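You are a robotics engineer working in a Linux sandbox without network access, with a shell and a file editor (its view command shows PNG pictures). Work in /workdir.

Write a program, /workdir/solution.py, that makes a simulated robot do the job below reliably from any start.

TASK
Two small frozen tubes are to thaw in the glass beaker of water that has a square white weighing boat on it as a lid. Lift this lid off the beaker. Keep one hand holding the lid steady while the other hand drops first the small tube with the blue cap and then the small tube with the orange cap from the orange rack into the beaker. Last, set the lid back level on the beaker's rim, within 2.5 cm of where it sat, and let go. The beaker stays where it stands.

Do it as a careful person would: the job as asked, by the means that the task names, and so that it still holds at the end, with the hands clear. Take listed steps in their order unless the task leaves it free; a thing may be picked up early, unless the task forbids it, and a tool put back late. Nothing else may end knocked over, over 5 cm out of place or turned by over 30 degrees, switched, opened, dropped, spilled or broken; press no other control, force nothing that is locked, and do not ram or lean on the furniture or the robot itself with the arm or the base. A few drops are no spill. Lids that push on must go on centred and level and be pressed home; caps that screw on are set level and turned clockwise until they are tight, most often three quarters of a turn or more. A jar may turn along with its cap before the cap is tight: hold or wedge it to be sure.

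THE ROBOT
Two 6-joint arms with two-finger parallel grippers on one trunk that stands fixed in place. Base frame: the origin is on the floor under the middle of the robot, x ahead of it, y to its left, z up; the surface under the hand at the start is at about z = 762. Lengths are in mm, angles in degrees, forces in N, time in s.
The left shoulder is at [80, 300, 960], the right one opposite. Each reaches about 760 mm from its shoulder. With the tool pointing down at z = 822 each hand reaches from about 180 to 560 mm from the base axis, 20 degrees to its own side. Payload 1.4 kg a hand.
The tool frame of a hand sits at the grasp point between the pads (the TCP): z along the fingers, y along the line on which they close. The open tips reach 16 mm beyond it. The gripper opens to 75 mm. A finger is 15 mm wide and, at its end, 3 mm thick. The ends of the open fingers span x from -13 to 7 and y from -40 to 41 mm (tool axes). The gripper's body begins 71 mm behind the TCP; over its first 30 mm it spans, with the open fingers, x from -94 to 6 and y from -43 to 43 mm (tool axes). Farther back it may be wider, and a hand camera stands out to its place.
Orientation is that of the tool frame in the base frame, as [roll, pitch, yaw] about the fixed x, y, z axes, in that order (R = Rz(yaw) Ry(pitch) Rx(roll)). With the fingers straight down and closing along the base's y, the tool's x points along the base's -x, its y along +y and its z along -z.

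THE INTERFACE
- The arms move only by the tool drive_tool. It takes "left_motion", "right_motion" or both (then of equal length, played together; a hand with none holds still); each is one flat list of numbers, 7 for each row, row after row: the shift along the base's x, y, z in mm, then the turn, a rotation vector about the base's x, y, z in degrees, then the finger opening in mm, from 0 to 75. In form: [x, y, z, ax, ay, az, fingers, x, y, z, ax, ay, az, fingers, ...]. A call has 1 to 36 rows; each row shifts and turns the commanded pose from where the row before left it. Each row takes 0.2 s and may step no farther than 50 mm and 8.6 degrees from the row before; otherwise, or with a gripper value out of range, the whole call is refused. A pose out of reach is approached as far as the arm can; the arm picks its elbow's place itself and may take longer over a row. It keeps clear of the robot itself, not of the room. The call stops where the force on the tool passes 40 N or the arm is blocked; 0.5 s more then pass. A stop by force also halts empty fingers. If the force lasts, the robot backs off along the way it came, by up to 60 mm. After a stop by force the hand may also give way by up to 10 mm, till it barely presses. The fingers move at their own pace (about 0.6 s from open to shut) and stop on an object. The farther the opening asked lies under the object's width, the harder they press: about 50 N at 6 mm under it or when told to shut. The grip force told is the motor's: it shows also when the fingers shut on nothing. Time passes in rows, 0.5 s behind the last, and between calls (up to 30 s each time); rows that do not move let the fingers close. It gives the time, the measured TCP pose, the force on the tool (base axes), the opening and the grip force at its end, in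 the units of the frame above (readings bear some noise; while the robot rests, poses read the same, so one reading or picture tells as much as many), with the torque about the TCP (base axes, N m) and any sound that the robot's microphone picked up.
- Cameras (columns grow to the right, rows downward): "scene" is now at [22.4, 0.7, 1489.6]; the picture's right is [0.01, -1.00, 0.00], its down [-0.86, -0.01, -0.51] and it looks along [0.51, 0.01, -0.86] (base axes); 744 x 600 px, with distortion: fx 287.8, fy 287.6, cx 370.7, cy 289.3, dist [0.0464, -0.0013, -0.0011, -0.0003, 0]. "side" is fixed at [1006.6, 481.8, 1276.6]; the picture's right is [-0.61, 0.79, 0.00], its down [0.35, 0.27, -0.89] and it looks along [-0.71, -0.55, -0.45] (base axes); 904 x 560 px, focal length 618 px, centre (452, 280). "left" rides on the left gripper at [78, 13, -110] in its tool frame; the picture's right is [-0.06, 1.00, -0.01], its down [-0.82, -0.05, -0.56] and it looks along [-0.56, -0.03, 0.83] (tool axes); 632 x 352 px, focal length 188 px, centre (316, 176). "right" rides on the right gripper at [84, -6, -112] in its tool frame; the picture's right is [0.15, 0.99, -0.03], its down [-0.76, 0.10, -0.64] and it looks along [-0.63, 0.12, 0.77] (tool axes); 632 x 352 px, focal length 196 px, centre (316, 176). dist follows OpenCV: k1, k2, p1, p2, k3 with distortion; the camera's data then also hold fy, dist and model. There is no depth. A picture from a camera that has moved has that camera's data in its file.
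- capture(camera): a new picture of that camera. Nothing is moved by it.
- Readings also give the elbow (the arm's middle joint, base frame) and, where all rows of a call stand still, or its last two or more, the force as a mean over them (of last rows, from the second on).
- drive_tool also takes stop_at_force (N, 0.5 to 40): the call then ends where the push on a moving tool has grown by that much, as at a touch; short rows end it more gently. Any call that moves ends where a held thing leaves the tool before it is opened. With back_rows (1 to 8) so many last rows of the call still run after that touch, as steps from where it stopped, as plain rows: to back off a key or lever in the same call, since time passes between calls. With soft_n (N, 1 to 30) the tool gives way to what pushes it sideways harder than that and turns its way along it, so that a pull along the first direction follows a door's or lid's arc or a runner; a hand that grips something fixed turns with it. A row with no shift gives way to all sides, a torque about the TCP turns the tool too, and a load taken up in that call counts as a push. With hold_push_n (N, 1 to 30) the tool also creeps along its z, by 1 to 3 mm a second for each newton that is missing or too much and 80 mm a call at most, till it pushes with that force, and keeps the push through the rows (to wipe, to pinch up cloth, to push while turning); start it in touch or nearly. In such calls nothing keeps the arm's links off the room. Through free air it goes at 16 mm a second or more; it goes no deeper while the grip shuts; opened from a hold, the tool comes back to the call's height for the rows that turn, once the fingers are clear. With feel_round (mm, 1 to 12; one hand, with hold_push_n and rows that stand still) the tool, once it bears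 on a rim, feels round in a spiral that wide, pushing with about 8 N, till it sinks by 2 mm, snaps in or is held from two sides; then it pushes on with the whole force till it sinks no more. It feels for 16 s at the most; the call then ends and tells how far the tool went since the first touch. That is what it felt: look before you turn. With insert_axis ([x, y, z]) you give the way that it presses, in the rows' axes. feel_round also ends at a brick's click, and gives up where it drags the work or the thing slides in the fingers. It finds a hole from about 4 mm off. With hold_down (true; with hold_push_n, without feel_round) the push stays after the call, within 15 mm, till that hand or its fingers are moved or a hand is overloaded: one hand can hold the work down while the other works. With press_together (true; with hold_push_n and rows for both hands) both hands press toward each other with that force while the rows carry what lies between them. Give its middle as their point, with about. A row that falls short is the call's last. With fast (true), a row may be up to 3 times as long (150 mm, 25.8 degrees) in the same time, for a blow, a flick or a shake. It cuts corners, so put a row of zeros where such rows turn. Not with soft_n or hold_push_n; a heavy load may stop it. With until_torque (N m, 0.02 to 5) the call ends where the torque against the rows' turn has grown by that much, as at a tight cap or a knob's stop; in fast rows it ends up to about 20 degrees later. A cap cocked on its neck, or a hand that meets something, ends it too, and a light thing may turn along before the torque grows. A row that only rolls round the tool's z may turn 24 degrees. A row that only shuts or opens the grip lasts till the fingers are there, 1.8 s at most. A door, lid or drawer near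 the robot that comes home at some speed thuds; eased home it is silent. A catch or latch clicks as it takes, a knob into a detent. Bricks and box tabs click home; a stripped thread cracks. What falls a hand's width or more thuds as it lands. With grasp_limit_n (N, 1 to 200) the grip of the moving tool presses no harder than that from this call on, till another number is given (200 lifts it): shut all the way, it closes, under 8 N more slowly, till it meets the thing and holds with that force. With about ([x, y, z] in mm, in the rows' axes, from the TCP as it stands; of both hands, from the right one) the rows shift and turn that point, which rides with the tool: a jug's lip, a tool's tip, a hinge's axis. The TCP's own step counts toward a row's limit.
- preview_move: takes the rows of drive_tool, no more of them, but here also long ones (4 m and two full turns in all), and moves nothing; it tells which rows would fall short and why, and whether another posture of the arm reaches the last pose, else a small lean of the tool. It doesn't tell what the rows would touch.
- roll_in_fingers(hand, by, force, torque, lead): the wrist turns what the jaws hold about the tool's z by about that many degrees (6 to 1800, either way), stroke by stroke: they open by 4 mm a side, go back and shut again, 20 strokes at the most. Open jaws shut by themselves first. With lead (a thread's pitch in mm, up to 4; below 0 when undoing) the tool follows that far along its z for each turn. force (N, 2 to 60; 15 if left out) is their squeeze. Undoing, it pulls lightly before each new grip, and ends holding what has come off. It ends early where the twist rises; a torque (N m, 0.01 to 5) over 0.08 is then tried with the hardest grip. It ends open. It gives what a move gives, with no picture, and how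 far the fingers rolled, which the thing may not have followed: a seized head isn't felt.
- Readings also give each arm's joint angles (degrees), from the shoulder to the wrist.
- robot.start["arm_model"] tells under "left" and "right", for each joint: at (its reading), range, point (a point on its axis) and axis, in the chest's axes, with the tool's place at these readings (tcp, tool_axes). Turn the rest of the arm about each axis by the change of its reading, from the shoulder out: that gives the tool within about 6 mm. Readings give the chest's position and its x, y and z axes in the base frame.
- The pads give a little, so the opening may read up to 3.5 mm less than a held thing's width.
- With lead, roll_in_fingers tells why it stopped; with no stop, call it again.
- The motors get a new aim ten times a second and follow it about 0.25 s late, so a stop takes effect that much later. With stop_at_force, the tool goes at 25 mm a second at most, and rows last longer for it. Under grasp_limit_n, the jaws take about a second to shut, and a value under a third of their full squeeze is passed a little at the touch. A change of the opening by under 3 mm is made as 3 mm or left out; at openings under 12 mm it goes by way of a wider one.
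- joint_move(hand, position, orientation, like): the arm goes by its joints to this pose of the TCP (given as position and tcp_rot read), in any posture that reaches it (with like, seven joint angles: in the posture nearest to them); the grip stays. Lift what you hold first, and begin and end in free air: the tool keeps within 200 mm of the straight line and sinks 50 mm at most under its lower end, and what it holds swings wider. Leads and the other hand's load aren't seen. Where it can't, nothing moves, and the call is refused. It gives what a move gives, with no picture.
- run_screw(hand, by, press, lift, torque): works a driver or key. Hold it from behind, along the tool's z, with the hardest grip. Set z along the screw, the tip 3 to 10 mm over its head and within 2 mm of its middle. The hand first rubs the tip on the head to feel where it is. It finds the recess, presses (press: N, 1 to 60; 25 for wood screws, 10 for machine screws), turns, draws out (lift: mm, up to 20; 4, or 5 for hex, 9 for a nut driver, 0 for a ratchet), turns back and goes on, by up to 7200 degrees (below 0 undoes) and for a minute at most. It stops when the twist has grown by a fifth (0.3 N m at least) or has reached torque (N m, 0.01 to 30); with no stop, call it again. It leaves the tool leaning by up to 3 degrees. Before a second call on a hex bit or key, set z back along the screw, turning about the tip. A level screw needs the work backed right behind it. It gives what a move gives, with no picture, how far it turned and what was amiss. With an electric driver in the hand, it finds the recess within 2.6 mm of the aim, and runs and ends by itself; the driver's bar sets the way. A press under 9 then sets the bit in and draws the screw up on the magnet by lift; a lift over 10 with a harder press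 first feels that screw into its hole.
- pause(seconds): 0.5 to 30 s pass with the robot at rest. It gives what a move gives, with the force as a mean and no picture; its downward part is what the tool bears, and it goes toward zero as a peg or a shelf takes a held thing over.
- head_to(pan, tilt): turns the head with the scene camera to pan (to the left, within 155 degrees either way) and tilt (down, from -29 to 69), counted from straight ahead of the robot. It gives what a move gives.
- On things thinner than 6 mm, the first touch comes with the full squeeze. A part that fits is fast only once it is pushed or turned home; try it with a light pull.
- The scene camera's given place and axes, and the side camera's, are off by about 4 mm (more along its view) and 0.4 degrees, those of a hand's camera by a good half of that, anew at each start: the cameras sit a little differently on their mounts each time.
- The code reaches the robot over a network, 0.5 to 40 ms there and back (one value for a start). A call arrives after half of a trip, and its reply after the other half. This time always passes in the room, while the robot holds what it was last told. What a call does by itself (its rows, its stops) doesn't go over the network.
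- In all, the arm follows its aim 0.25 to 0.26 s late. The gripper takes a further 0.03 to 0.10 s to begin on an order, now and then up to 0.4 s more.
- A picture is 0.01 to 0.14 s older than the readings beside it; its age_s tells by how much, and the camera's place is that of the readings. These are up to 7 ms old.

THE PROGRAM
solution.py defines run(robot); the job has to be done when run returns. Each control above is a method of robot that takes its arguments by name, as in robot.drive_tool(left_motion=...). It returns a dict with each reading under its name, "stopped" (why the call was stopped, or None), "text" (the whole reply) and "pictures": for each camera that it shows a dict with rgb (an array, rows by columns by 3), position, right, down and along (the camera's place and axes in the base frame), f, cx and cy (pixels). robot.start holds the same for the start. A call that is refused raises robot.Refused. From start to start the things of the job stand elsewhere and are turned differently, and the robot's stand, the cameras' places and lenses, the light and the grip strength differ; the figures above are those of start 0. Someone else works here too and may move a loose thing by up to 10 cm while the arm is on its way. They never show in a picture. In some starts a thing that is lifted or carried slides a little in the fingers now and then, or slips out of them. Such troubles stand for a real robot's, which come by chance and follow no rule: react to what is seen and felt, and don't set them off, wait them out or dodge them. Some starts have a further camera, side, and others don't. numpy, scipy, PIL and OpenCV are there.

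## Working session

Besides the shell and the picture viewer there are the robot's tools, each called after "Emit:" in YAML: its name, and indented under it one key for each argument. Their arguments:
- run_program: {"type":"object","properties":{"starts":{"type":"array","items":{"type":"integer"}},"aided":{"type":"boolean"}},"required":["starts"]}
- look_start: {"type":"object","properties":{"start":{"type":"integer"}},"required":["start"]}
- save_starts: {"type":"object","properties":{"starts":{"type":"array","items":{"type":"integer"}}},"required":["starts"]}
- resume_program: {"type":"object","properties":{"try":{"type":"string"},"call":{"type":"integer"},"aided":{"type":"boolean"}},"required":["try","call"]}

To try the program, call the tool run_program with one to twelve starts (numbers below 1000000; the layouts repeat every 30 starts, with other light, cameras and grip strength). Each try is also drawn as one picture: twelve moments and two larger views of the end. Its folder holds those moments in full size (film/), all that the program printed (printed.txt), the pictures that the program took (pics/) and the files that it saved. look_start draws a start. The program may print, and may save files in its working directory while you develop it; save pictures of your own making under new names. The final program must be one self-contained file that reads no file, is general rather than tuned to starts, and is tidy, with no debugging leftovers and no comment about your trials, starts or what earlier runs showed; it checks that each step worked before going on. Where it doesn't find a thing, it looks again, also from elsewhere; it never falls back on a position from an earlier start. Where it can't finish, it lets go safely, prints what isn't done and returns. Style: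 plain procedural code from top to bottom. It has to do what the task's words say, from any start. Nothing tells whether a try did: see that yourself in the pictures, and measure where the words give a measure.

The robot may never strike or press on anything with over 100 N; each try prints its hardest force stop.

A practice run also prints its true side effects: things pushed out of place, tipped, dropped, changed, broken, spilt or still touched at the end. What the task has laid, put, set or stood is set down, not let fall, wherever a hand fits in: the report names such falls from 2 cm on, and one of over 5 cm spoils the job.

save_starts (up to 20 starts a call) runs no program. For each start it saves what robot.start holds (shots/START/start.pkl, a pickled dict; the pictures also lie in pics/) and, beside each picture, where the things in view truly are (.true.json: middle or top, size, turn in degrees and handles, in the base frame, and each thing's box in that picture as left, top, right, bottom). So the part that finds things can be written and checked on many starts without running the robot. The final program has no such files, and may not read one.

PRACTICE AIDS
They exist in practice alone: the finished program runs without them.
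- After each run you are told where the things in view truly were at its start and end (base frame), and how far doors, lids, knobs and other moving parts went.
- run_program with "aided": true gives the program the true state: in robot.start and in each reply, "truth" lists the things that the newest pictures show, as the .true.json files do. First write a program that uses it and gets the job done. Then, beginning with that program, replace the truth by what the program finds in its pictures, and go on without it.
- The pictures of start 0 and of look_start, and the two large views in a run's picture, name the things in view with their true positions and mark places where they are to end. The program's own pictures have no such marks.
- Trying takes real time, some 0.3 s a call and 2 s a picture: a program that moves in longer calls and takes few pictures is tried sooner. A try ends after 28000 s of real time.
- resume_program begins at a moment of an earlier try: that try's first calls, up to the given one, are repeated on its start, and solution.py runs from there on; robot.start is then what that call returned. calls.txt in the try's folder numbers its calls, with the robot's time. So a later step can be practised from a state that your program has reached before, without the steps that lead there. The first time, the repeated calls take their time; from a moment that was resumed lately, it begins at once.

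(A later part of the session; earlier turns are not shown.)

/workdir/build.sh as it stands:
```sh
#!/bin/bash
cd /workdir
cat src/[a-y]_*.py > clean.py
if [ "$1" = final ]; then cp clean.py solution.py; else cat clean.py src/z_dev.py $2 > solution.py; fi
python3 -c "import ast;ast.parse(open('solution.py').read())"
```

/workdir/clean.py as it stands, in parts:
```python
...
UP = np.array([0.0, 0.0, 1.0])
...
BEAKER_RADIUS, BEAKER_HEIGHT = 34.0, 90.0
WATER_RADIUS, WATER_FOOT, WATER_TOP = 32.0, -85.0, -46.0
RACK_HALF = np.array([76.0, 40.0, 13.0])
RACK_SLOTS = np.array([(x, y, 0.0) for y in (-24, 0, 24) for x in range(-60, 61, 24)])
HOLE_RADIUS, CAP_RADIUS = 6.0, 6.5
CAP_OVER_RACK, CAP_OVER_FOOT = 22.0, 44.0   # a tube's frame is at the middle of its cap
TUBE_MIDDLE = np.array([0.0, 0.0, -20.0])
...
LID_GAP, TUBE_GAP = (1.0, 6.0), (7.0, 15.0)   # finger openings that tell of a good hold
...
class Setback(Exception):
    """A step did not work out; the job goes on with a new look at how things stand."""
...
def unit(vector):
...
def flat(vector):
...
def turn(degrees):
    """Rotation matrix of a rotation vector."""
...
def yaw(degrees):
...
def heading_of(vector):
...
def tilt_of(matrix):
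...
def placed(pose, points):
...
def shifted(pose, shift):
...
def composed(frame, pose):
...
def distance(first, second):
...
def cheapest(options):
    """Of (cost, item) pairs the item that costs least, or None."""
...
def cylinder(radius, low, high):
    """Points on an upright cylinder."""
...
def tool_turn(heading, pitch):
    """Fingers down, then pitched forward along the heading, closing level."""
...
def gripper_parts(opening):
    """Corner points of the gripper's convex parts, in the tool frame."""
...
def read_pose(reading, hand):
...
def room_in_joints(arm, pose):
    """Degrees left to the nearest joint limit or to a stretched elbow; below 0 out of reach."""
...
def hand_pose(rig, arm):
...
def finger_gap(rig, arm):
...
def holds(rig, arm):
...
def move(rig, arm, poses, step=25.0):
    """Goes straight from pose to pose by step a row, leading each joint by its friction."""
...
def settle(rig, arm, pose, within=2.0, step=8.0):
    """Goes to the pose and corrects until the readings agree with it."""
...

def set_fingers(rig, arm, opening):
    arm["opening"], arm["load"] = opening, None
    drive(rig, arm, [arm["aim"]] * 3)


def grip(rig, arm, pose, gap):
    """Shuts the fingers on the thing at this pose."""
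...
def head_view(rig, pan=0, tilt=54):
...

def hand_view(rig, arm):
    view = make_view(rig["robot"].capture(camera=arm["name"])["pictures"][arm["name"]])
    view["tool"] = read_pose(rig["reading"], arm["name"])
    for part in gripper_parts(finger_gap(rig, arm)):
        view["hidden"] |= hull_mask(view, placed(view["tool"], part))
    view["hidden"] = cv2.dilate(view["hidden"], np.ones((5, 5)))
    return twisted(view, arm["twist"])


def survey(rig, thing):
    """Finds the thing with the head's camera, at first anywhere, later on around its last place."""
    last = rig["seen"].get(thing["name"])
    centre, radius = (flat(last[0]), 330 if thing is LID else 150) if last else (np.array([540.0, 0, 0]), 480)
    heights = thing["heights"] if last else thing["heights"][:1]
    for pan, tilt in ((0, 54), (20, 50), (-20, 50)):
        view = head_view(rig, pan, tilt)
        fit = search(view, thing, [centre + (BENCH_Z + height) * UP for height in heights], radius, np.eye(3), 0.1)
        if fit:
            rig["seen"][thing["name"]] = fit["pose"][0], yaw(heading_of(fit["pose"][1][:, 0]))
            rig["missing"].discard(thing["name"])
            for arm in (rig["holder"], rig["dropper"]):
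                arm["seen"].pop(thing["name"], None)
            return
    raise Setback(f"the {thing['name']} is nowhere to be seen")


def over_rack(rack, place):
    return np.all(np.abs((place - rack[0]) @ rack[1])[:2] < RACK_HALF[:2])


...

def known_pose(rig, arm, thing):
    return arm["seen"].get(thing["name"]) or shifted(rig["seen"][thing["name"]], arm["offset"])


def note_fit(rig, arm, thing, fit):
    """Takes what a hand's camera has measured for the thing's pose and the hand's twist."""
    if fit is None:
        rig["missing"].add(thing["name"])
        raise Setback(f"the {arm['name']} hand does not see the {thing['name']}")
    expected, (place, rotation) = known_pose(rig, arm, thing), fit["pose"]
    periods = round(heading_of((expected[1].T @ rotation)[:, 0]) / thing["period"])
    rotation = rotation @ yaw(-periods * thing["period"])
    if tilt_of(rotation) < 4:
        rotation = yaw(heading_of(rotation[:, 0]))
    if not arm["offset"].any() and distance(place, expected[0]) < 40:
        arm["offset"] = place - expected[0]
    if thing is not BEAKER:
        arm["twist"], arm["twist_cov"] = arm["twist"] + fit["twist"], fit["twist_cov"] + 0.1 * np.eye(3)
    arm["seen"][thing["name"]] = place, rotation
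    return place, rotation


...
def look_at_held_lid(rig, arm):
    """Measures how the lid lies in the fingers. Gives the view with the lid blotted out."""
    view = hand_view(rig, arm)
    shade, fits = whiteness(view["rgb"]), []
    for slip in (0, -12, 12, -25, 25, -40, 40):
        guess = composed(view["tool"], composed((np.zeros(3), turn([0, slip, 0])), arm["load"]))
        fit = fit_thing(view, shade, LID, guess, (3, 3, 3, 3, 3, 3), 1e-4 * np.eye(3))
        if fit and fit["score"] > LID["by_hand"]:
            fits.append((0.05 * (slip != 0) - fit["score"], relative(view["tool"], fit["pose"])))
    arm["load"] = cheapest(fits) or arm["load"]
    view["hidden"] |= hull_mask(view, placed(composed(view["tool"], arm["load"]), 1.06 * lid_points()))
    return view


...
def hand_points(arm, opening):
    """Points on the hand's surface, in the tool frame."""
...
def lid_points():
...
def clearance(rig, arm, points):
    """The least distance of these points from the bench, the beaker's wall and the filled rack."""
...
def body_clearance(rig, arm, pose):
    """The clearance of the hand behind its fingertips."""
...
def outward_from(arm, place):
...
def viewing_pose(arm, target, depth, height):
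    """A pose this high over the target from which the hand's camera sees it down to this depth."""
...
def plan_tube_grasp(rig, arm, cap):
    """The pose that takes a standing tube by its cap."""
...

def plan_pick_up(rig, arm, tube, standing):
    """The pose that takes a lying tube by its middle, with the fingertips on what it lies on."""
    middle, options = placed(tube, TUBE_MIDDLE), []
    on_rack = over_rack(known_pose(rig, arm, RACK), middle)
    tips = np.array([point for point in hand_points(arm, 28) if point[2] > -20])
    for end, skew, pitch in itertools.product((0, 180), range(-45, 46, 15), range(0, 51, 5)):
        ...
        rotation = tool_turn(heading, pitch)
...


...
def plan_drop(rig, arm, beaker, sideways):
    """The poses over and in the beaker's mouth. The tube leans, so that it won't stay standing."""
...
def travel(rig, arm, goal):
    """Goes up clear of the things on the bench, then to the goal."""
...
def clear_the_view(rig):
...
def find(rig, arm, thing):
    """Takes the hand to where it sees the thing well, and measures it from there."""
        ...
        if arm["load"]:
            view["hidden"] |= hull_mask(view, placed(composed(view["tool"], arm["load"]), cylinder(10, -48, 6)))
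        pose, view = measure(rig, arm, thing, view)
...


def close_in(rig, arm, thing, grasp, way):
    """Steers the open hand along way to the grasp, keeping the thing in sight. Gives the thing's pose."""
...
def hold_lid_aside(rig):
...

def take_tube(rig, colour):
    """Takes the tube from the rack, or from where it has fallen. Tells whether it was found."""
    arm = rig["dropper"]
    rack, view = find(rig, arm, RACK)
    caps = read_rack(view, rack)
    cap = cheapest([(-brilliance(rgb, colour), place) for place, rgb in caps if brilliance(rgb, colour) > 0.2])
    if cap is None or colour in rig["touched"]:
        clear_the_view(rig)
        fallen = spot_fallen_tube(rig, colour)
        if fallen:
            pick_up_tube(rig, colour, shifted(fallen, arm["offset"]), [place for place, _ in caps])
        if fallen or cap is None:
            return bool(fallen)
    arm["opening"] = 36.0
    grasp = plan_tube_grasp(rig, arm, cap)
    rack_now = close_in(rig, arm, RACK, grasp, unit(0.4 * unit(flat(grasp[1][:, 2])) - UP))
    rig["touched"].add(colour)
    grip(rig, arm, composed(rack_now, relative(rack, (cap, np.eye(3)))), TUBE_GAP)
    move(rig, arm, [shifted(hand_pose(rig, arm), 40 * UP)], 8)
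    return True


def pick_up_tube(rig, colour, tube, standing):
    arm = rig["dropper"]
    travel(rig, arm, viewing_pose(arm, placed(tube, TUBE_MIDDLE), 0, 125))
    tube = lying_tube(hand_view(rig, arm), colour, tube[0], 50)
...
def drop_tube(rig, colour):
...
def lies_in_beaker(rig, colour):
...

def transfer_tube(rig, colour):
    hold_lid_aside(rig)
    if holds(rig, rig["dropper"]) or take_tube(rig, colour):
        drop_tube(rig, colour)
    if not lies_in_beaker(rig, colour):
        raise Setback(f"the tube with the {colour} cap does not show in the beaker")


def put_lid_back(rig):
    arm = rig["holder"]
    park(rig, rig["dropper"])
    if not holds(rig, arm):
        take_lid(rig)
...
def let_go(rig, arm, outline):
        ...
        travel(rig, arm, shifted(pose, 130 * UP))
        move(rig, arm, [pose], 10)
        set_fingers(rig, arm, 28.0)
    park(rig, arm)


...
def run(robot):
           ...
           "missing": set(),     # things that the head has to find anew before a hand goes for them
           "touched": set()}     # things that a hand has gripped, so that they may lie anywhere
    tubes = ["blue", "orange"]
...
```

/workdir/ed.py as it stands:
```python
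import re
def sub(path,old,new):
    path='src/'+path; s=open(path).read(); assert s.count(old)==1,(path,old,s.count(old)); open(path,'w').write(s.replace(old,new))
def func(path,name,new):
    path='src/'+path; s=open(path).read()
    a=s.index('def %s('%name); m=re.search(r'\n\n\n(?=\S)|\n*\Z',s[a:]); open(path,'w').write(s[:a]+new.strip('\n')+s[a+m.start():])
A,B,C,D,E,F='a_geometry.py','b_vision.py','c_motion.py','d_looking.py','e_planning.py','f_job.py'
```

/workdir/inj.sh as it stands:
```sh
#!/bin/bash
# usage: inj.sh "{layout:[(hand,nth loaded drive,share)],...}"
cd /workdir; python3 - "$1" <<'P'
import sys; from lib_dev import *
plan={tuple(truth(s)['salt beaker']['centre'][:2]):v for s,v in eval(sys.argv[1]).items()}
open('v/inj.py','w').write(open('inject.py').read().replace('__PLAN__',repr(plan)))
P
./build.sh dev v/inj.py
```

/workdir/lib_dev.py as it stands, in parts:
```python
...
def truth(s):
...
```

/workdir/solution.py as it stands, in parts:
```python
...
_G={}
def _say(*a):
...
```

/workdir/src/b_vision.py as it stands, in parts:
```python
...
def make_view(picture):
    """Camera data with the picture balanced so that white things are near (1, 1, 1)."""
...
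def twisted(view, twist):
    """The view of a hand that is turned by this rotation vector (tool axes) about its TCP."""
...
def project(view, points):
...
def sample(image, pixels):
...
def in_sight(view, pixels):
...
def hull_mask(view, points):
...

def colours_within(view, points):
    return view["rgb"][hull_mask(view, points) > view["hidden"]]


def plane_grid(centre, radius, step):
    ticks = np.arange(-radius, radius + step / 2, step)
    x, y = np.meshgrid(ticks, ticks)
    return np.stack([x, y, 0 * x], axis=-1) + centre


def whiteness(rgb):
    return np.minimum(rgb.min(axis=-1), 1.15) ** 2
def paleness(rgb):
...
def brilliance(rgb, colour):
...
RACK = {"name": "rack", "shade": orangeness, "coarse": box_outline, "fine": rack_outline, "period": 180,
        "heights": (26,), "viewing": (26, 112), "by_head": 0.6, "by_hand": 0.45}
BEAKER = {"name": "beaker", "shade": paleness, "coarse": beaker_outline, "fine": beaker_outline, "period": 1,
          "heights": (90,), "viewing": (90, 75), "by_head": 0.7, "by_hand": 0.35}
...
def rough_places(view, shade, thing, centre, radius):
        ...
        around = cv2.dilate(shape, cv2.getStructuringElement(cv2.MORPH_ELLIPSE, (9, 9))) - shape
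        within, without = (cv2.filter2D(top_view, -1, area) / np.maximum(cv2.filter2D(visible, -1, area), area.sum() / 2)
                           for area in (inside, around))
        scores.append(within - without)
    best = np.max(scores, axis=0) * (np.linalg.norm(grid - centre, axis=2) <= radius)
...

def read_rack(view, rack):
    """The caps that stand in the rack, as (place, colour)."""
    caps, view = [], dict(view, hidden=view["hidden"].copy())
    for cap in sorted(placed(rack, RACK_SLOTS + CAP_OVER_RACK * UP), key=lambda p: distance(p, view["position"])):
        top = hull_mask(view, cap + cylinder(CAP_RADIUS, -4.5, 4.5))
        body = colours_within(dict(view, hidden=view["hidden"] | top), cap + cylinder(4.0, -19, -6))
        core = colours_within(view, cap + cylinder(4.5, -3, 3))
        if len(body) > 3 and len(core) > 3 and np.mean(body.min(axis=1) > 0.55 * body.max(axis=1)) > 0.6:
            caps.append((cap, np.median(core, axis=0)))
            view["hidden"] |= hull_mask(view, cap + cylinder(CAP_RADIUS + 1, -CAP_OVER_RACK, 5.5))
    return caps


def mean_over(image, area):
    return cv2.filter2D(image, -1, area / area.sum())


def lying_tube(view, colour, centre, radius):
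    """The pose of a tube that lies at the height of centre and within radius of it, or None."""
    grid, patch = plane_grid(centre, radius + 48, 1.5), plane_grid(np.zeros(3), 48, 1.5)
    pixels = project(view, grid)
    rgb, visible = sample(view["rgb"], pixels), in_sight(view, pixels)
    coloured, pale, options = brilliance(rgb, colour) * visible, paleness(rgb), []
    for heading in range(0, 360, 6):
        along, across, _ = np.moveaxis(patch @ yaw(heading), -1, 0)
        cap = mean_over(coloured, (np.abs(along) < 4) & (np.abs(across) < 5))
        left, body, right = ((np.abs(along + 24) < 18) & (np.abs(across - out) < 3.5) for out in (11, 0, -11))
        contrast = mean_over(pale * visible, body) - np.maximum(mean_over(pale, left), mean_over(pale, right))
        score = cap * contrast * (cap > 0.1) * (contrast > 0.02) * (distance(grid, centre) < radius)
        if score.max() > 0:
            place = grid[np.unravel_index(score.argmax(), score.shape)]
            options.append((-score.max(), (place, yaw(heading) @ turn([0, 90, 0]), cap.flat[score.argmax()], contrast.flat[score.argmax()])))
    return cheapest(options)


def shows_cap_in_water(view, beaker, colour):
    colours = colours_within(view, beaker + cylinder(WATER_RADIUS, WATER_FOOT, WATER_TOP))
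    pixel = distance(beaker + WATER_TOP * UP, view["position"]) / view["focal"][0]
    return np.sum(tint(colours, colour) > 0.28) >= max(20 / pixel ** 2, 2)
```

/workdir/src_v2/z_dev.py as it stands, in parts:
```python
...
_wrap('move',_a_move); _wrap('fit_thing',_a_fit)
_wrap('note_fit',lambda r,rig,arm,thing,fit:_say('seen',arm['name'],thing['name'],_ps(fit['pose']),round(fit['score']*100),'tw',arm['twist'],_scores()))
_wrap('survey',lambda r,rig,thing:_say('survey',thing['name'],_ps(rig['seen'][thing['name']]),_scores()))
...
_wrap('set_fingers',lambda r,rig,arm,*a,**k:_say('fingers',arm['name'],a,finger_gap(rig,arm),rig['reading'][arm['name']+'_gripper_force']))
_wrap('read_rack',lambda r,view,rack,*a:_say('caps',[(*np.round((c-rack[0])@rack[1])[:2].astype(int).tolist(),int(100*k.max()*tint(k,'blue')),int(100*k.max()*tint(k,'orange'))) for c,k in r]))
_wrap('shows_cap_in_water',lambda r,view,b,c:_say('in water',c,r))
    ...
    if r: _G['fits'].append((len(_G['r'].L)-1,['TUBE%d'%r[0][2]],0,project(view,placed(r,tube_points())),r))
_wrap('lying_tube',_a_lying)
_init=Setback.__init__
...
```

```bash
cd /workdir && python3 - <<'P'
from ed import *
func(B,'lying_tube','''
def lying_tube(view, colour, centre, radius):
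    """The pose of a tube that lies at the height of centre and within radius of it, or None."""
    grid, patch = plane_grid(centre, radius + 48, 1.5), plane_grid(np.zeros(3), 48, 1.5)
    pixels = project(view, grid)
    rgb, visible = sample(view["rgb"], pixels), in_sight(view, pixels)
    coloured, pale, options = brilliance(rgb, colour) * visible, paleness(rgb), []
    for heading in range(0, 360, 6):
        along, across, _ = np.moveaxis(patch @ yaw(heading), -1, 0)
        left, middle, right = ((np.abs(along + 24) < 18) & (np.abs(across - out) < 3.5) for out in (11, 0, -11))
        cap, body = mean_over(coloured, (np.abs(along) < 4) & (np.abs(across) < 5)), mean_over(pale * visible, middle)
        contrast = body - np.maximum(mean_over(pale, left), mean_over(pale, right))
        score = cap * contrast * ((cap > 0.12) & (body > 0.45) & (contrast > 0.22) & (distance(grid, centre) < radius))
        if score.max() > 0:
            options.append((-score.max(), (grid.reshape(-1, 3)[score.argmax()], yaw(heading) @ turn([0, 90, 0]))))
    if not options:
        return None
    # The camera sees the tube's top, which lines up with a point farther along its axis.
    place, rotation = cheapest(options)
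    endwise = unit(place - view["position"]) @ rotation[:, 2]
    return place - CAP_RADIUS * endwise / np.sqrt(1 - endwise ** 2) * rotation[:, 2], rotation
''')
sub(B,'''def colours_within(view, points):
    return view["rgb"][hull_mask(view, points) > view["hidden"]]
''','''def colours_within(view, points):
    return view["rgb"][hull_mask(view, points) > view["hidden"]]


def without(view, bodies):
    """The view with these convex bodies blotted out."""
    hidden = view["hidden"].copy()
    for points in bodies:
        hidden |= hull_mask(view, points)
    return dict(view, hidden=hidden)
''')
sub(B,'within, without = (cv2.filter2D(top_view, -1, area) / np.maximum(cv2.filter2D(visible, -1, area), area.sum() / 2)\n                           for area in (inside, around))\n        scores.append(within - without)',
      'inner, outer = (mean_over(top_view, area) / np.maximum(mean_over(visible, area), 0.5) for area in (inside, around))\n        scores.append(inner - outer)')
s=open('src/'+B).read()
m='''def mean_over(image, area):
    return cv2.filter2D(image, -1, area / area.sum())


'''
s=s.replace(m,'').replace('def plane_grid(',m+'def plane_grid('); open('src/'+B,'w').write(s)
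func(B,'read_rack','''
def read_rack(view, rack):
    """The caps that stand in the rack, as (place in the rack's frame, colour)."""
    caps = []
    for slot in sorted(RACK_SLOTS + CAP_OVER_RACK * UP, key=lambda p: distance(placed(rack, p), view["position"])):
        cap = placed(rack, slot)
        body = colours_within(without(view, [cap + cylinder(CAP_RADIUS, -4.5, 4.5)]), cap + cylinder(4.0, -19, -6))
        core = colours_within(view, cap + cylinder(4.5, -3, 3))
        if len(body) > 3 and len(core) > 3 and np.mean(body.min(axis=1) > 0.55 * body.max(axis=1)) > 0.6:
            caps.append((slot, np.median(core, axis=0)))
            view = without(view, [cap + cylinder(CAP_RADIUS + 1, -CAP_OVER_RACK, 5.5)])
    return caps
''')
func(D,'hand_view','''
def hand_view(rig, arm):
    view = make_view(rig["robot"].capture(camera=arm["name"])["pictures"][arm["name"]])
    view["tool"] = read_pose(rig["reading"], arm["name"])
    view = without(view, placed(view["tool"], gripper_parts(finger_gap(rig, arm))))
    view["hidden"] = cv2.dilate(view["hidden"], np.ones((5, 5)))
    return twisted(view, arm["twist"])


def aligned(thing, pose, expected):
    """Of the turns in which the thing looks the same, the one nearest to the expected; upright if nearly so."""
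    periods = round(heading_of((expected[1].T @ pose[1])[:, 0]) / thing["period"])
    rotation = pose[1] @ yaw(-periods * thing["period"])
    return pose[0], yaw(heading_of(rotation[:, 0])) if tilt_of(rotation) < 4 else rotation
''')
sub(D,'''rig["seen"][thing["name"]] = fit["pose"][0], yaw(heading_of(fit["pose"][1][:, 0]))''','''rig["seen"][thing["name"]] = aligned(thing, fit["pose"], last or fit["pose"])''')
func(D,'note_fit','''
def note_fit(rig, arm, thing, fit):
    """Takes what a hand's camera has measured for the thing's pose and the hand's twist."""
    if fit is None:
        rig["missing"].add(thing["name"])
        raise Setback(f"the {arm['name']} hand does not see the {thing['name']}")
    expected = known_pose(rig, arm, thing)
    pose = aligned(thing, fit["pose"], expected)
    if not arm["offset"].any() and distance(pose[0], expected[0]) < 40:
        arm["offset"] = pose[0] - expected[0]
    if thing is not BEAKER:
        arm["twist"], arm["twist_cov"] = arm["twist"] + fit["twist"], fit["twist_cov"] + 0.1 * np.eye(3)
    arm["seen"][thing["name"]] = pose
    return pose
''')
s=open('src/'+D).read()
a=s.index('def over_rack'); b=s.index('def known_pose')
s=s[:a]+s[b:].rstrip('\n')+'''


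def over_rack(rig, place):
    rack = known_pose(rig, rig["dropper"], RACK)
    return np.all(np.abs((place - rack[0]) @ rack[1])[:2] < RACK_HALF[:2])


def other_tubes(rig):
    """Points around each of the tubes that are to stay in the rack for now."""
    rack = known_pose(rig, rig["dropper"], RACK)
    return [placed(rack, slot + cylinder(CAP_RADIUS + 1.5, -CAP_OVER_RACK - 3, 7)) for slot in rig["others"]]


def spot_fallen_tube(rig, colour):
    """Looks with the head for a tube that lies where nothing lay at first."""
    arm, view = rig["dropper"], head_view(rig)
    rack, beaker = known_pose(rig, arm, RACK)[0], known_pose(rig, arm, BEAKER)[0]
    changed = cv2.blur(np.abs(view["rgb"] - rig["overview"]["rgb"]).max(axis=2), (2, 2)) > 0.15
    view["hidden"] = 1 - cv2.dilate(changed.astype(np.uint8), np.ones((7, 7)))
    view["position"] = view["position"] + arm["offset"]
    view = without(view, other_tubes(rig) + [beaker + cylinder(BEAKER_RADIUS, WATER_FOOT, WATER_TOP)])
    tube = lying_tube(view, colour, rack + CAP_RADIUS * UP, 100)
    if tube and over_rack(rig, placed(tube, TUBE_MIDDLE)):
        return tube
    return lying_tube(view, colour, rack + flat(beaker - rack) / 2 + (CAP_RADIUS - 2 * RACK_HALF[2]) * UP, 380)


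'''
open('src/'+D,'w').write(s)
sub(D,'''    view["hidden"] |= hull_mask(view, placed(composed(view["tool"], arm["load"]), 1.06 * lid_points()))
    return view''','''    return without(view, [placed(composed(view["tool"], arm["load"]), 1.06 * lid_points())])''')
sub(F,'''view["hidden"] |= hull_mask(view, placed(composed(view["tool"], arm["load"]), cylinder(10, -48, 6)))''','''view = without(view, [placed(composed(view["tool"], arm["load"]), cylinder(10, -48, 6))])''')
sub(C,'''def set_fingers(''','''def touch_down(rig, arm, pose):
    """Aims a little under the pose, so that the soft arm comes to rest on what lies there."""
    lead = arm["lead"]
    move(rig, arm, [shifted(pose, -4 * UP)], 5)
    arm["lead"] = lead


def set_fingers(''')
func(E,'plan_pick_up','''
def plan_pick_up(rig, arm, tube):
    """The pose that takes a lying tube by its middle, with the fingertips on what it lies on."""
    middle, options = placed(tube, TUBE_MIDDLE), []
    tips = np.array([point for point in hand_points(arm, 24) if point[2] > -20])
    others = flat(np.reshape([points.mean(axis=0) for points in other_tubes(rig)], (-1, 3)))
    for swerve, pitch, skew in itertools.product(range(-75, 76, 15), range(2, 53, 5), range(-30, 31, 15)):
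        leaning = tool_turn(heading_of(outward_from(arm, middle)) + swerve, pitch)
        y, z = unit(np.cross(yaw(skew) @ tube[1][:, 2], leaning[:, 2])), leaning[:, 2]
        y = y if y @ leaning[:, 1] > 0 else -y
        rotation = np.column_stack([np.cross(y, z), y, z])
        pose = middle - flat(11 * z) - (CAP_RADIUS + (tips @ rotation[2]).min()) * UP, rotation
        options.append((abs(skew) + 120 * abs(y[2]) + 0.5 * abs(pitch - 15) + 0.1 * abs(swerve), pose))
    for _, pose in sorted(options, key=lambda option: option[0]):
        if (np.all(cdist(flat(placed(pose, tips)), others) > CAP_RADIUS + 1) and body_clearance(rig, arm, pose) > 3
                and (over_rack(rig, middle) or clearance(rig, arm, placed(pose, tips) + 15 * UP) > 3)
                and room_in_joints(arm, shifted(pose, 40 * UP)) > 3):
            return pose
    raise Setback("the tube lies where the hand cannot take it")
''')
func(F,'take_tube','''
def take_tube(rig, colour):
    """Takes the tube from the rack, or from where it has fallen. Tells whether it was found."""
    arm = rig["dropper"]
    rack, view = find(rig, arm, RACK)
    caps = read_rack(view, rack)
    slot = cheapest([(-brilliance(rgb, colour), place) for place, rgb in caps if brilliance(rgb, colour) > 0.2])
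    if colour not in rig["touched"]:
        rig["others"] = [place for place, _ in caps if place is not slot]
    if slot is None or colour in rig["touched"]:
        clear_the_view(rig)
        fallen = spot_fallen_tube(rig, colour)
        if fallen and pick_up_tube(rig, colour, fallen):
            return True
        if slot is None:
            return False
        rack, _ = find(rig, arm, RACK)
    arm["opening"] = 36.0
    grasp = plan_tube_grasp(rig, arm, placed(rack, slot))
    rack = close_in(rig, arm, RACK, grasp, unit(0.4 * unit(flat(grasp[1][:, 2])) - UP))
    rig["touched"].add(colour)
    grip(rig, arm, (placed(rack, slot), np.eye(3)), TUBE_GAP)
    move(rig, arm, [shifted(hand_pose(rig, arm), 40 * UP)], 8)
    return True
''')
func(F,'pick_up_tube','''
def pick_up_tube(rig, colour, tube):
    """Picks up the tube that the head has spotted. Tells whether the hand saw it there too."""
    arm = rig["dropper"]
    travel(rig, arm, viewing_pose(arm, placed(tube, TUBE_MIDDLE), 0, 125))
    tube = lying_tube(without(hand_view(rig, arm), other_tubes(rig)), colour, tube[0], 50)
    if tube is None:
        return False
    grasp = plan_pick_up(rig, arm, tube)
    arm["opening"] = 24.0
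    settle(rig, arm, shifted(grasp, 40 * UP), 5, 15)
    closer = lying_tube(without(hand_view(rig, arm), other_tubes(rig)), colour, tube[0], 25) or tube
    grasp = shifted(grasp, placed(closer, TUBE_MIDDLE) - placed(tube, TUBE_MIDDLE))
    settle(rig, arm, shifted(grasp, 15 * UP), 2.5)
    touch_down(rig, arm, grasp)
    grip(rig, arm, closer, TUBE_GAP)
    move(rig, arm, [shifted(hand_pose(rig, arm), 35 * UP)], 8)
    return True
''')
sub(F,'''    arm = rig["dropper"]
    beaker = find(rig, arm, BEAKER)[0][0]
    over, drop = plan_drop(rig, arm, beaker, 5 if colour == "blue" else -5)
    settle(rig, arm, over, 7, 18)
''','''    arm = rig["dropper"]
    rig["over_beaker"].discard(colour)
    beaker = find(rig, arm, BEAKER)[0][0]
    over, drop = plan_drop(rig, arm, beaker, 5 if colour == "blue" else -5)
    settle(rig, arm, over, 7, 18)
    rig["over_beaker"].add(colour)
''')
func(F,'transfer_tube','''
def transfer_tube(rig, colour):
    hold_lid_aside(rig)
    if holds(rig, rig["dropper"]) or take_tube(rig, colour):
        drop_tube(rig, colour)
    elif colour in rig["over_beaker"]:
        # The beaker's label can hide a cap from every camera.
        print(f"The {colour} cap is not in sight; its tube left the hand over the beaker and lies nowhere else.")
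        return
    if not lies_in_beaker(rig, colour):
        raise Setback(f"the tube with the {colour} cap does not show in the beaker")
''')
sub(F,'''        move(rig, arm, [pose], 10)
''','''        move(rig, arm, [shifted(pose, 15 * UP)], 15)
        touch_down(rig, arm, pose)
''')
sub(F,'''           "touched": set()}     # things that a hand has gripped, so that they may lie anywhere''','''           "touched": set(),     # things that a hand has gripped, so that they may lie anywhere
           "over_beaker": set(), # tubes that were last held over the beaker's mouth
           "others": []}         # where the rack's other tubes stand''')
sub('z_dev.py','np.round((c-rack[0])@rack[1])','np.round(c)')
P
./build.sh; python3 - <<'P'
from lib_dev import *
for s in range(20):
    T=truth(s); print(s,[ [int(x) for x in T[n]['centre'][:2]] if n in T else None for n in ('salt beaker','reagent rack','frozen buffer tube','master mix tube')], T.get('reagent rack',{}).get('yaw'))
P
```

```text
0 [[518, -221], None, [640, 209], [643, 161]] None
1 [[551, -101], None, [540, 146], [563, 104]] None
2 [[488, -144], None, [612, 179], [601, 132]] None
3 [[598, -131], None, [663, 28], [670, -19]] None
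4 [[522, -160], None, [547, 92], [532, 46]] None
5 [[516, 78], None, [456, 242], [479, 200]] None
6 [[579, -138], None, [484, 227], [521, 195]] None
7 [[470, -175], None, [638, 76], [653, 30]] None
8 [[674, -3], None, [561, 302], [591, 264]] None
9 [[537, -168], None, [512, 178], [526, 132]] None
10 [[484, -199], [562, 197], [536, 205], [544, 157]] -80.0
11 [[532, -145], None, [559, 72], [594, 41]] None
12 [[525, -90], None, [531, 106], [563, 70]] None
13 [[489, -134], None, [542, 130], [550, 83]] None
14 [[615, -134], None, [533, 190], [562, 152]] None
15 [[514, -49], [454, 283], [433, 267], [476, 245]] -26.0
16 [[475, -22], None, [637, 53], [593, 34]] None
17 [[476, -163], None, [492, 113], [487, 66]] None
18 [[639, -177], None, [591, 158], [630, 130]] None
19 [[634, -140], None, [537, 184], [567, 147]] None
```

```bash
cd /workdir && cat > inject.py <<'P'

# dev only: open the fingers part way through one carrying move
PLAN=__PLAN__
_drive=drive; _transfer=transfer_tube
def transfer_tube(rig,colour):
    _G['colour']=colour; return _transfer(rig,colour)
def drive(rig,arm,aims):
    key=_G.setdefault('key',min(PLAN,key=lambda k:distance(np.array(k,float),np.r_[rig['seen']['beaker'][0][:2],rig['seen']['rack'][0][:2]]))) if 'beaker' in rig['seen'] else None
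    if key and arm['load']:
        what='lid' if arm['name']=='right' else _G['colour']
        n=_G[what]=_G.get(what,0)+1
        for thing,nth,share in PLAN[key]:
            if thing==what and nth==n:
                k=max(int((len(aims)-2)*share),1); load=arm['load']
                _drive(rig,arm,aims[:k]); arm['load']=None; arm['opening']=22.0
                _say('INJECT',what,hand_pose(rig,arm)[0]); _drive(rig,arm,[aims[k-1]]*3); arm['opening']=0.0
                _drive(rig,arm,[aims[k-1]]*3); arm['load']=load
                if not holds(rig,arm): raise Setback('injected drop')
                return _drive(rig,arm,aims[k:])
    return _drive(rig,arm,aims)
P
sed -i "s/plan={tuple(truth(s)\['salt beaker'\]\['centre'\]\[:2\])/plan={tuple(truth(s)['salt beaker']['centre'][:2]+truth(s)['frozen buffer tube']['centre'][:2])/" inj.sh
./inj.sh "{19:[('blue',2,.45)],7:[('blue',1,1.0),('orange',1,1.0)],1:[('orange',2,.15)],3:[('orange',2,.6)],10:[('blue',1,.7),('orange',3,.5)],15:[('blue',2,.25),('orange',2,.9)]}"; grep PLAN= solution.py | cut -c1-200
```

```text
PLAN={(634.0, -140.0, 537.0, 184.0): [('blue', 2, 0.45)], (470.0, -175.0, 638.0, 76.0): [('blue', 1, 1.0), ('orange', 1, 1.0)], (551.0, -101.0, 540.0, 146.0): [('orange', 2, 0.15)], (598.0, -131.0, 66
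```

Emit:
run_program:
  starts: [79,67,61,63,70,75]
  aided: true

```text
start 79: the program ran to its end; ended at 278 s after 155 calls; force stops 0; side effects: primer tube tipped; balance tube tipped; dye tube tipped; dye tube was pushed out of place; reagent rack was pushed out of place; primer tube was pushed out of place; picture: runs/011_start79/film.png
truly, at the start (base frame, mm): weighing boat middle [634.0, -141.0, 850.0], turned -101.0 degrees; frozen buffer tube middle [537.0, 183.0, 774.0], turned 142.0 degrees; salt beaker middle [634.0, -141.0, 795.0], turned -101.0 degrees; master mix tube middle [567.0, 146.0, 774.0], turned -21.0 degrees; cell suspension tube cap middle [422.0, 306.0, 798.0], turned -34.0 degrees; library tube cap middle [389.0, 341.0, 798.0], turned -28.0 degrees; water blank tube cap middle [507.0, 221.0, 798.0], turned -76.0 degrees; dna tube cap middle [356.0, 375.0, 798.0], turned -72.0 degrees; cell suspension tube middle [422.0, 306.0, 774.0], turned -34.0 degrees; library tube middle [389.0, 341.0, 774.0], turned -28.0 degrees; frozen buffer tube cap middle [537.0, 183.0, 798.0], turned 142.0 degrees; water blank tube middle [507.0, 221.0, 774.0], turned -76.0 degrees; dna tube middle [356.0, 375.0, 774.0], turned -72.0 degrees; digest tube cap middle [457.0, 338.0, 798.0], turned -70.0 degrees; fresh tube cap middle [424.0, 373.0, 798.0], turned -64.0 degrees; sample rack middle [415.0, 348.0, 763.0], turned -47.0 degrees
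truly, at the end (base frame, mm): weighing boat middle [641.0, -148.0, 850.0], turned -102.0 degrees; frozen buffer tube middle [639.0, -150.0, 760.0], turned 72.0 degrees; salt beaker middle [639.0, -151.0, 795.0], turned -99.0 degrees; master mix tube middle [633.0, -162.0, 765.0], turned -113.0 degrees; dna tube cap middle [356.0, 375.0, 798.0], turned -72.0 degrees; library tube cap middle [389.0, 341.0, 798.0], turned -28.0 degrees; bead tube cap middle [391.0, 408.0, 798.0], turned -58.0 degrees; dna tube middle [356.0, 375.0, 774.0], turned -72.0 degrees; fresh tube cap middle [424.0, 373.0, 798.0], turned -64.0 degrees; cell suspension tube cap middle [422.0, 306.0, 798.0], turned -34.0 degrees; library tube middle [389.0, 341.0, 774.0], turned -28.0 degrees; bead tube middle [391.0, 408.0, 774.0], turned -58.0 degrees; digest tube cap middle [457.0, 338.0, 798.0], turned -70.0 degrees; fresh tube middle [424.0, 373.0, 774.0], turned -64.0 degrees; sample rack middle [415.0, 348.0, 763.0], turned -47.0 degrees; cell suspension tube middle [422.0, 306.0, 774.0], turned -34.0 degrees
truly, parts that move: small tip box lid turns from 0 (shut) to 115 (open) degrees: -0 at the start, -0 to -0 on the way, -0 at the end
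Setback: injected drop
Setback: the tube with the orange cap does not show in the beaker
Setback: the left hand stays 18 mm from where it should go
Setback: the left hand stays 16 mm from where it should go
Setback: the left hand stays 18 mm from where it should go
Setback: stopped in row 8 (left hand): the held thing left the tool; the commanded pose is now the measured one
Setback: the left hand does not see the rack
Setback: the rack is nowhere to be seen
Setback: the rack is nowhere to be seen
Setback: the rack is nowhere to be seen
Not done: the tube with the orange cap is not in the beaker

start 67: the program ran to its end; ended at 193 s after 103 calls; force stops 0; side effects: none; picture: runs/011_start67/film.png
truly, at the start (base frame, mm): weighing boat middle [470.0, -175.0, 854.0], turned 52.0 degrees; frozen buffer tube middle [638.0, 76.0, 778.0], turned -150.0 degrees; salt beaker middle [470.0, -175.0, 799.0], turned 52.0 degrees; master mix tube middle [653.0, 30.0, 778.0], turned 128.0 degrees; dna tube cap middle [609.0, 350.0, 802.0], turned -107.0 degrees; library tube cap middle [615.0, 302.0, 802.0], turned -63.0 degrees; cell suspension tube cap middle [622.0, 255.0, 802.0], turned -69.0 degrees; library tube middle [615.0, 302.0, 778.0], turned -63.0 degrees; cell suspension tube middle [622.0, 255.0, 778.0], turned -69.0 degrees; sample rack middle [641.0, 294.0, 767.0], turned -82.0 degrees; water blank tube cap middle [623.0, 121.0, 802.0], turned -97.0 degrees; digest tube cap middle [670.0, 262.0, 802.0], turned -105.0 degrees; water blank tube middle [623.0, 121.0, 778.0], turned -97.0 degrees
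truly, at the end (base frame, mm): weighing boat middle [470.0, -173.0, 854.0], turned 52.0 degrees; frozen buffer tube middle [473.0, -173.0, 764.0], turned -126.0 degrees; salt beaker middle [470.0, -175.0, 799.0], turned 52.0 degrees; master mix tube middle [461.0, -181.0, 770.0], turned 18.0 degrees; master mix tube cap middle [455.0, -159.0, 778.0], turned 18.0 degrees; frozen buffer tube cap middle [452.0, -160.0, 764.0], turned -126.0 degrees; dna tube cap middle [609.0, 350.0, 802.0], turned -107.0 degrees; library tube cap middle [615.0, 302.0, 802.0], turned -63.0 degrees; dna tube middle [609.0, 350.0, 778.0], turned -107.0 degrees; cell suspension tube cap middle [622.0, 255.0, 802.0], turned -69.0 degrees; library tube middle [615.0, 302.0, 778.0], turned -63.0 degrees; cell suspension tube middle [622.0, 255.0, 778.0], turned -69.0 degrees; bead tube cap middle [656.0, 357.0, 802.0], turned -93.0 degrees; fresh tube cap middle [663.0, 309.0, 802.0], turned -99.0 degrees; sample rack middle [641.0, 294.0, 767.0], turned -82.0 degrees; bead tube middle [656.0, 357.0, 778.0], turned -93.0 degrees
truly, parts that move: small tip box lid turns from 0 (shut) to 115 (open) degrees: -0 at the start, -0 to -0 on the way, -0 at the end; top tube drawer slides from 0 (shut) to 440 (open) mm: 0 at the start, 0 to 0 on the way, 0 at the end; medium tip box lid turns from 0 (shut) to 115 (open) degrees: 105.1 at the start, 105.1 to 105.1 on the way, 105.1 at the end
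Setback: injected drop
Setback: injected drop
Done: both tubes are in the beaker, and the lid is back on it.

start 61: the program ran to its end; ended at 377 s after 193 calls; force stops 0; side effects: none; picture: runs/011_start61/film.png
truly, at the start (base frame, mm): weighing boat middle [551.0, -101.0, 855.0], turned 128.0 degrees; frozen buffer tube middle [540.0, 146.0, 778.0], turned 51.0 degrees; salt beaker middle [551.0, -101.0, 800.0], turned 128.0 degrees; master mix tube middle [563.0, 104.0, 778.0], turned -91.0 degrees; library tube cap middle [379.0, 290.0, 803.0], turned -24.0 degrees; fresh tube cap middle [412.0, 326.0, 803.0], turned -60.0 degrees; cell suspension tube cap middle [415.0, 258.0, 803.0], turned -30.0 degrees; digest tube cap middle [447.0, 293.0, 803.0], turned -66.0 degrees; dna tube cap middle [344.0, 323.0, 803.0], turned -68.0 degrees; bead tube cap middle [376.0, 358.0, 803.0], turned -54.0 degrees; library tube middle [379.0, 290.0, 778.0], turned -24.0 degrees; fresh tube middle [412.0, 326.0, 778.0], turned -60.0 degrees; sample rack middle [404.0, 300.0, 768.0], turned -43.0 degrees; cell suspension tube middle [415.0, 258.0, 778.0], turned -30.0 degrees; digest tube middle [447.0, 293.0, 778.0], turned -66.0 degrees; dna tube middle [344.0, 323.0, 778.0], turned -68.0 degrees
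truly, at the end (base frame, mm): weighing boat middle [553.0, -99.0, 855.0], turned 128.0 degrees; frozen buffer tube middle [553.0, -105.0, 764.0], turned -136.0 degrees; salt beaker middle [551.0, -101.0, 800.0], turned 128.0 degrees; master mix tube middle [562.0, 105.0, 778.0], turned -92.0 degrees; dna tube cap middle [344.0, 323.0, 803.0], turned -68.0 degrees; bead tube cap middle [376.0, 358.0, 803.0], turned -54.0 degrees; library tube cap middle [379.0, 290.0, 803.0], turned -24.0 degrees; fresh tube cap middle [412.0, 326.0, 803.0], turned -60.0 degrees; dna tube middle [344.0, 323.0, 778.0], turned -68.0 degrees; bead tube middle [376.0, 358.0, 778.0], turned -54.0 degrees; library tube middle [379.0, 290.0, 778.0], turned -24.0 degrees; cell suspension tube cap middle [415.0, 258.0, 803.0], turned -30.0 degrees; fresh tube middle [412.0, 326.0, 778.0], turned -60.0 degrees; digest tube cap middle [447.0, 293.0, 803.0], turned -66.0 degrees; sample rack middle [404.0, 300.0, 768.0], turned -43.0 degrees; cell suspension tube middle [415.0, 258.0, 778.0], turned -30.0 degrees
Setback: injected drop
Setback: the left hand got no good hold
Setback: the left hand got no good hold
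Setback: the left hand got no good hold
Setback: the left hand got no good hold
Setback: the left hand got no good hold
Setback: the left hand got no good hold
Setback: the left hand got no good hold
Setback: the left hand got no good hold
Setback: the left hand got no good hold
Not done: the tube with the orange cap is not in the beaker

start 63: the program ran to its end; ended at 158 s after 86 calls; force stops 0; side effects: none; picture: runs/011_start63/film.png
truly, at the start (base frame, mm): weighing boat middle [598.0, -131.0, 866.0], turned 178.0 degrees; frozen buffer tube middle [663.0, 28.0, 789.0], turned 40.0 degrees; salt beaker middle [598.0, -131.0, 811.0], turned 178.0 degrees; master mix tube middle [670.0, -19.0, 789.0], turned -50.0 degrees; cell suspension tube cap middle [622.0, 198.0, 814.0], turned -99.0 degrees; library tube cap middle [640.0, 242.0, 814.0], turned -93.0 degrees; cell suspension tube middle [622.0, 198.0, 789.0], turned -99.0 degrees; library tube middle [640.0, 242.0, 789.0], turned -93.0 degrees; dna tube cap middle [658.0, 286.0, 814.0], turned -137.0 degrees; dna tube middle [658.0, 286.0, 789.0], turned -137.0 degrees; used tip pot middle [656.0, 387.0, 816.0], turned -84.0 degrees; sample rack middle [658.0, 222.0, 779.0], turned -112.0 degrees; small pipette tip middle [670.0, -377.0, 791.0], turned 14.0 degrees; digest tube cap middle [666.0, 179.0, 814.0], turned -135.0 degrees; fresh tube cap middle [685.0, 224.0, 814.0], turned -129.0 degrees; digest tube middle [666.0, 179.0, 789.0], turned -135.0 degrees
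truly, at the end (base frame, mm): weighing boat middle [600.0, -130.0, 866.0], turned 178.0 degrees; frozen buffer tube middle [600.0, -142.0, 775.0], turned -107.0 degrees; salt beaker middle [598.0, -131.0, 811.0], turned 178.0 degrees; master mix tube middle [605.0, -130.0, 782.0], turned 24.0 degrees; cell suspension tube cap middle [622.0, 198.0, 814.0], turned -99.0 degrees; library tube cap middle [640.0, 242.0, 814.0], turned -93.0 degrees; used tip pot middle [656.0, 387.0, 816.0], turned -84.0 degrees; dna tube cap middle [658.0, 286.0, 814.0], turned -137.0 degrees; frozen buffer tube cap middle [576.0, -135.0, 776.0], turned -107.0 degrees; cell suspension tube middle [622.0, 198.0, 789.0], turned -99.0 degrees; library tube middle [640.0, 242.0, 789.0], turned -93.0 degrees; small pipette tip middle [670.0, -377.0, 791.0], turned 14.0 degrees; dna tube middle [658.0, 286.0, 789.0], turned -137.0 degrees; master mix tube cap middle [595.0, -109.0, 777.0], turned 24.0 degrees
truly, parts that move: small tip box lid turns from 0 (shut) to 115 (open) degrees: -0 at the start, -0 to -0 on the way, -0 at the end; top tube drawer slides from 0 (shut) to 440 (open) mm: 0 at the start, 0 to 0 on the way, 0 at the end
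Setback: injected drop
Done: both tubes are in the beaker, and the lid is back on it.

start 70: the program ran to its end; ended at 210 s after 110 calls; force stops 0; side effects: none; picture: runs/011_start70/film.png
truly, at the start (base frame, mm): weighing boat middle [484.0, -199.0, 867.0], turned -73.0 degrees; frozen buffer tube middle [536.0, 205.0, 790.0], turned -16.0 degrees; salt beaker middle [484.0, -199.0, 812.0], turned -73.0 degrees; master mix tube middle [544.0, 157.0, 790.0], turned -132.0 degrees; water blank tube cap middle [528.0, 252.0, 815.0], turned -105.0 degrees; cell suspension tube cap middle [524.0, 384.0, 815.0], turned -70.0 degrees; water blank tube middle [528.0, 252.0, 790.0], turned -105.0 degrees; cell suspension tube middle [524.0, 384.0, 790.0], turned -70.0 degrees; frozen buffer tube cap middle [536.0, 205.0, 815.0], turned -16.0 degrees; library tube cap middle [518.0, 431.0, 815.0], turned -64.0 degrees; primer tube cap middle [575.0, 260.0, 815.0], turned -91.0 degrees; library tube middle [518.0, 431.0, 790.0], turned -64.0 degrees; primer tube middle [575.0, 260.0, 790.0], turned -91.0 degrees; digest tube cap middle [572.0, 390.0, 815.0], turned -106.0 degrees; master mix tube cap middle [544.0, 157.0, 815.0], turned -132.0 degrees; light balance tube cap middle [584.0, 213.0, 815.0], turned -97.0 degrees
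truly, at the end (base frame, mm): weighing boat middle [484.0, -200.0, 867.0], turned -73.0 degrees; frozen buffer tube middle [492.0, -197.0, 776.0], turned 42.0 degrees; salt beaker middle [484.0, -199.0, 812.0], turned -73.0 degrees; master mix tube middle [475.0, -207.0, 776.0], turned -117.0 degrees; cell suspension tube cap middle [524.0, 384.0, 815.0], turned -70.0 degrees; library tube cap middle [518.0, 431.0, 815.0], turned -64.0 degrees; water blank tube cap middle [526.0, 256.0, 815.0], turned -104.0 degrees; cell suspension tube middle [524.0, 384.0, 790.0], turned -70.0 degrees; library tube middle [518.0, 431.0, 790.0], turned -64.0 degrees; master mix tube cap middle [496.0, -219.0, 777.0], turned -117.0 degrees; water blank tube middle [526.0, 256.0, 790.0], turned -104.0 degrees; frozen buffer tube cap middle [476.0, -178.0, 777.0], turned 42.0 degrees; digest tube cap middle [572.0, 390.0, 815.0], turned -106.0 degrees; fresh tube cap middle [565.0, 437.0, 815.0], turned -100.0 degrees; sample rack middle [543.0, 422.0, 780.0], turned -83.0 degrees; primer tube cap middle [573.0, 264.0, 815.0], turned -92.0 degrees
truly, parts that move: small tip box lid turns from 0 (shut) to 115 (open) degrees: -0 at the start, -0 to -0 on the way, -0 at the end; top tube drawer slides from 0 (shut) to 440 (open) mm: 0 at the start, 0 to 0 on the way, 0 at the end
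Setback: injected drop
Setback: injected drop
Done: both tubes are in the beaker, and the lid is back on it.

start 75: the program ran to its end; ended at 205 s after 102 calls; force stops 0; side effects: none; picture: runs/011_start75/film.png
truly, at the start (base frame, mm): weighing boat middle [514.0, -49.0, 852.0], turned -138.0 degrees; frozen buffer tube middle [433.0, 267.0, 776.0], turned 115.0 degrees; salt beaker middle [514.0, -49.0, 797.0], turned -138.0 degrees; master mix tube middle [476.0, 245.0, 776.0], turned 8.0 degrees; water blank tube cap middle [390.0, 288.0, 800.0], turned -51.0 degrees; frozen buffer tube cap middle [433.0, 267.0, 800.0], turned 115.0 degrees; cell suspension tube cap middle [310.0, 372.0, 800.0], turned -22.0 degrees; water blank tube middle [390.0, 288.0, 776.0], turned -51.0 degrees; primer tube cap middle [411.0, 331.0, 800.0], turned -37.0 degrees; library tube cap middle [271.0, 400.0, 800.0], turned -16.0 degrees; master mix tube cap middle [476.0, 245.0, 800.0], turned 8.0 degrees; cell suspension tube middle [310.0, 372.0, 776.0], turned -22.0 degrees; light balance tube cap middle [454.0, 310.0, 800.0], turned -43.0 degrees; primer tube middle [411.0, 331.0, 776.0], turned -37.0 degrees; digest tube cap middle [338.0, 411.0, 800.0], turned -58.0 degrees; library tube middle [271.0, 400.0, 776.0], turned -16.0 degrees
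truly, at the end (base frame, mm): weighing boat middle [516.0, -48.0, 852.0], turned -138.0 degrees; frozen buffer tube middle [516.0, -36.0, 762.0], turned 59.0 degrees; salt beaker middle [514.0, -49.0, 797.0], turned -138.0 degrees; master mix tube middle [516.0, -49.0, 762.0], turned 60.0 degrees; cell suspension tube cap middle [310.0, 372.0, 800.0], turned -22.0 degrees; library tube cap middle [271.0, 400.0, 800.0], turned -16.0 degrees; digest tube cap middle [338.0, 411.0, 800.0], turned -58.0 degrees; fresh tube cap middle [299.0, 439.0, 800.0], turned -52.0 degrees; dna tube cap middle [232.0, 427.0, 800.0], turned -60.0 degrees; cell suspension tube middle [310.0, 372.0, 776.0], turned -22.0 degrees; water blank tube cap middle [390.0, 287.0, 800.0], turned -51.0 degrees; bead tube cap middle [259.0, 466.0, 800.0], turned -46.0 degrees; primer tube cap middle [411.0, 329.0, 800.0], turned -37.0 degrees; library tube middle [271.0, 400.0, 776.0], turned -16.0 degrees; digest tube middle [338.0, 411.0, 776.0], turned -58.0 degrees; sample rack middle [294.0, 412.0, 765.0], turned -35.0 degrees
truly, parts that move: small tip box lid turns from 0 (shut) to 115 (open) degrees: -0 at the start, -0 to -0 on the way, -0 at the end
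Setback: injected drop
Setback: injected drop
Done: both tubes are in the beaker, and the lid is back on it.
```

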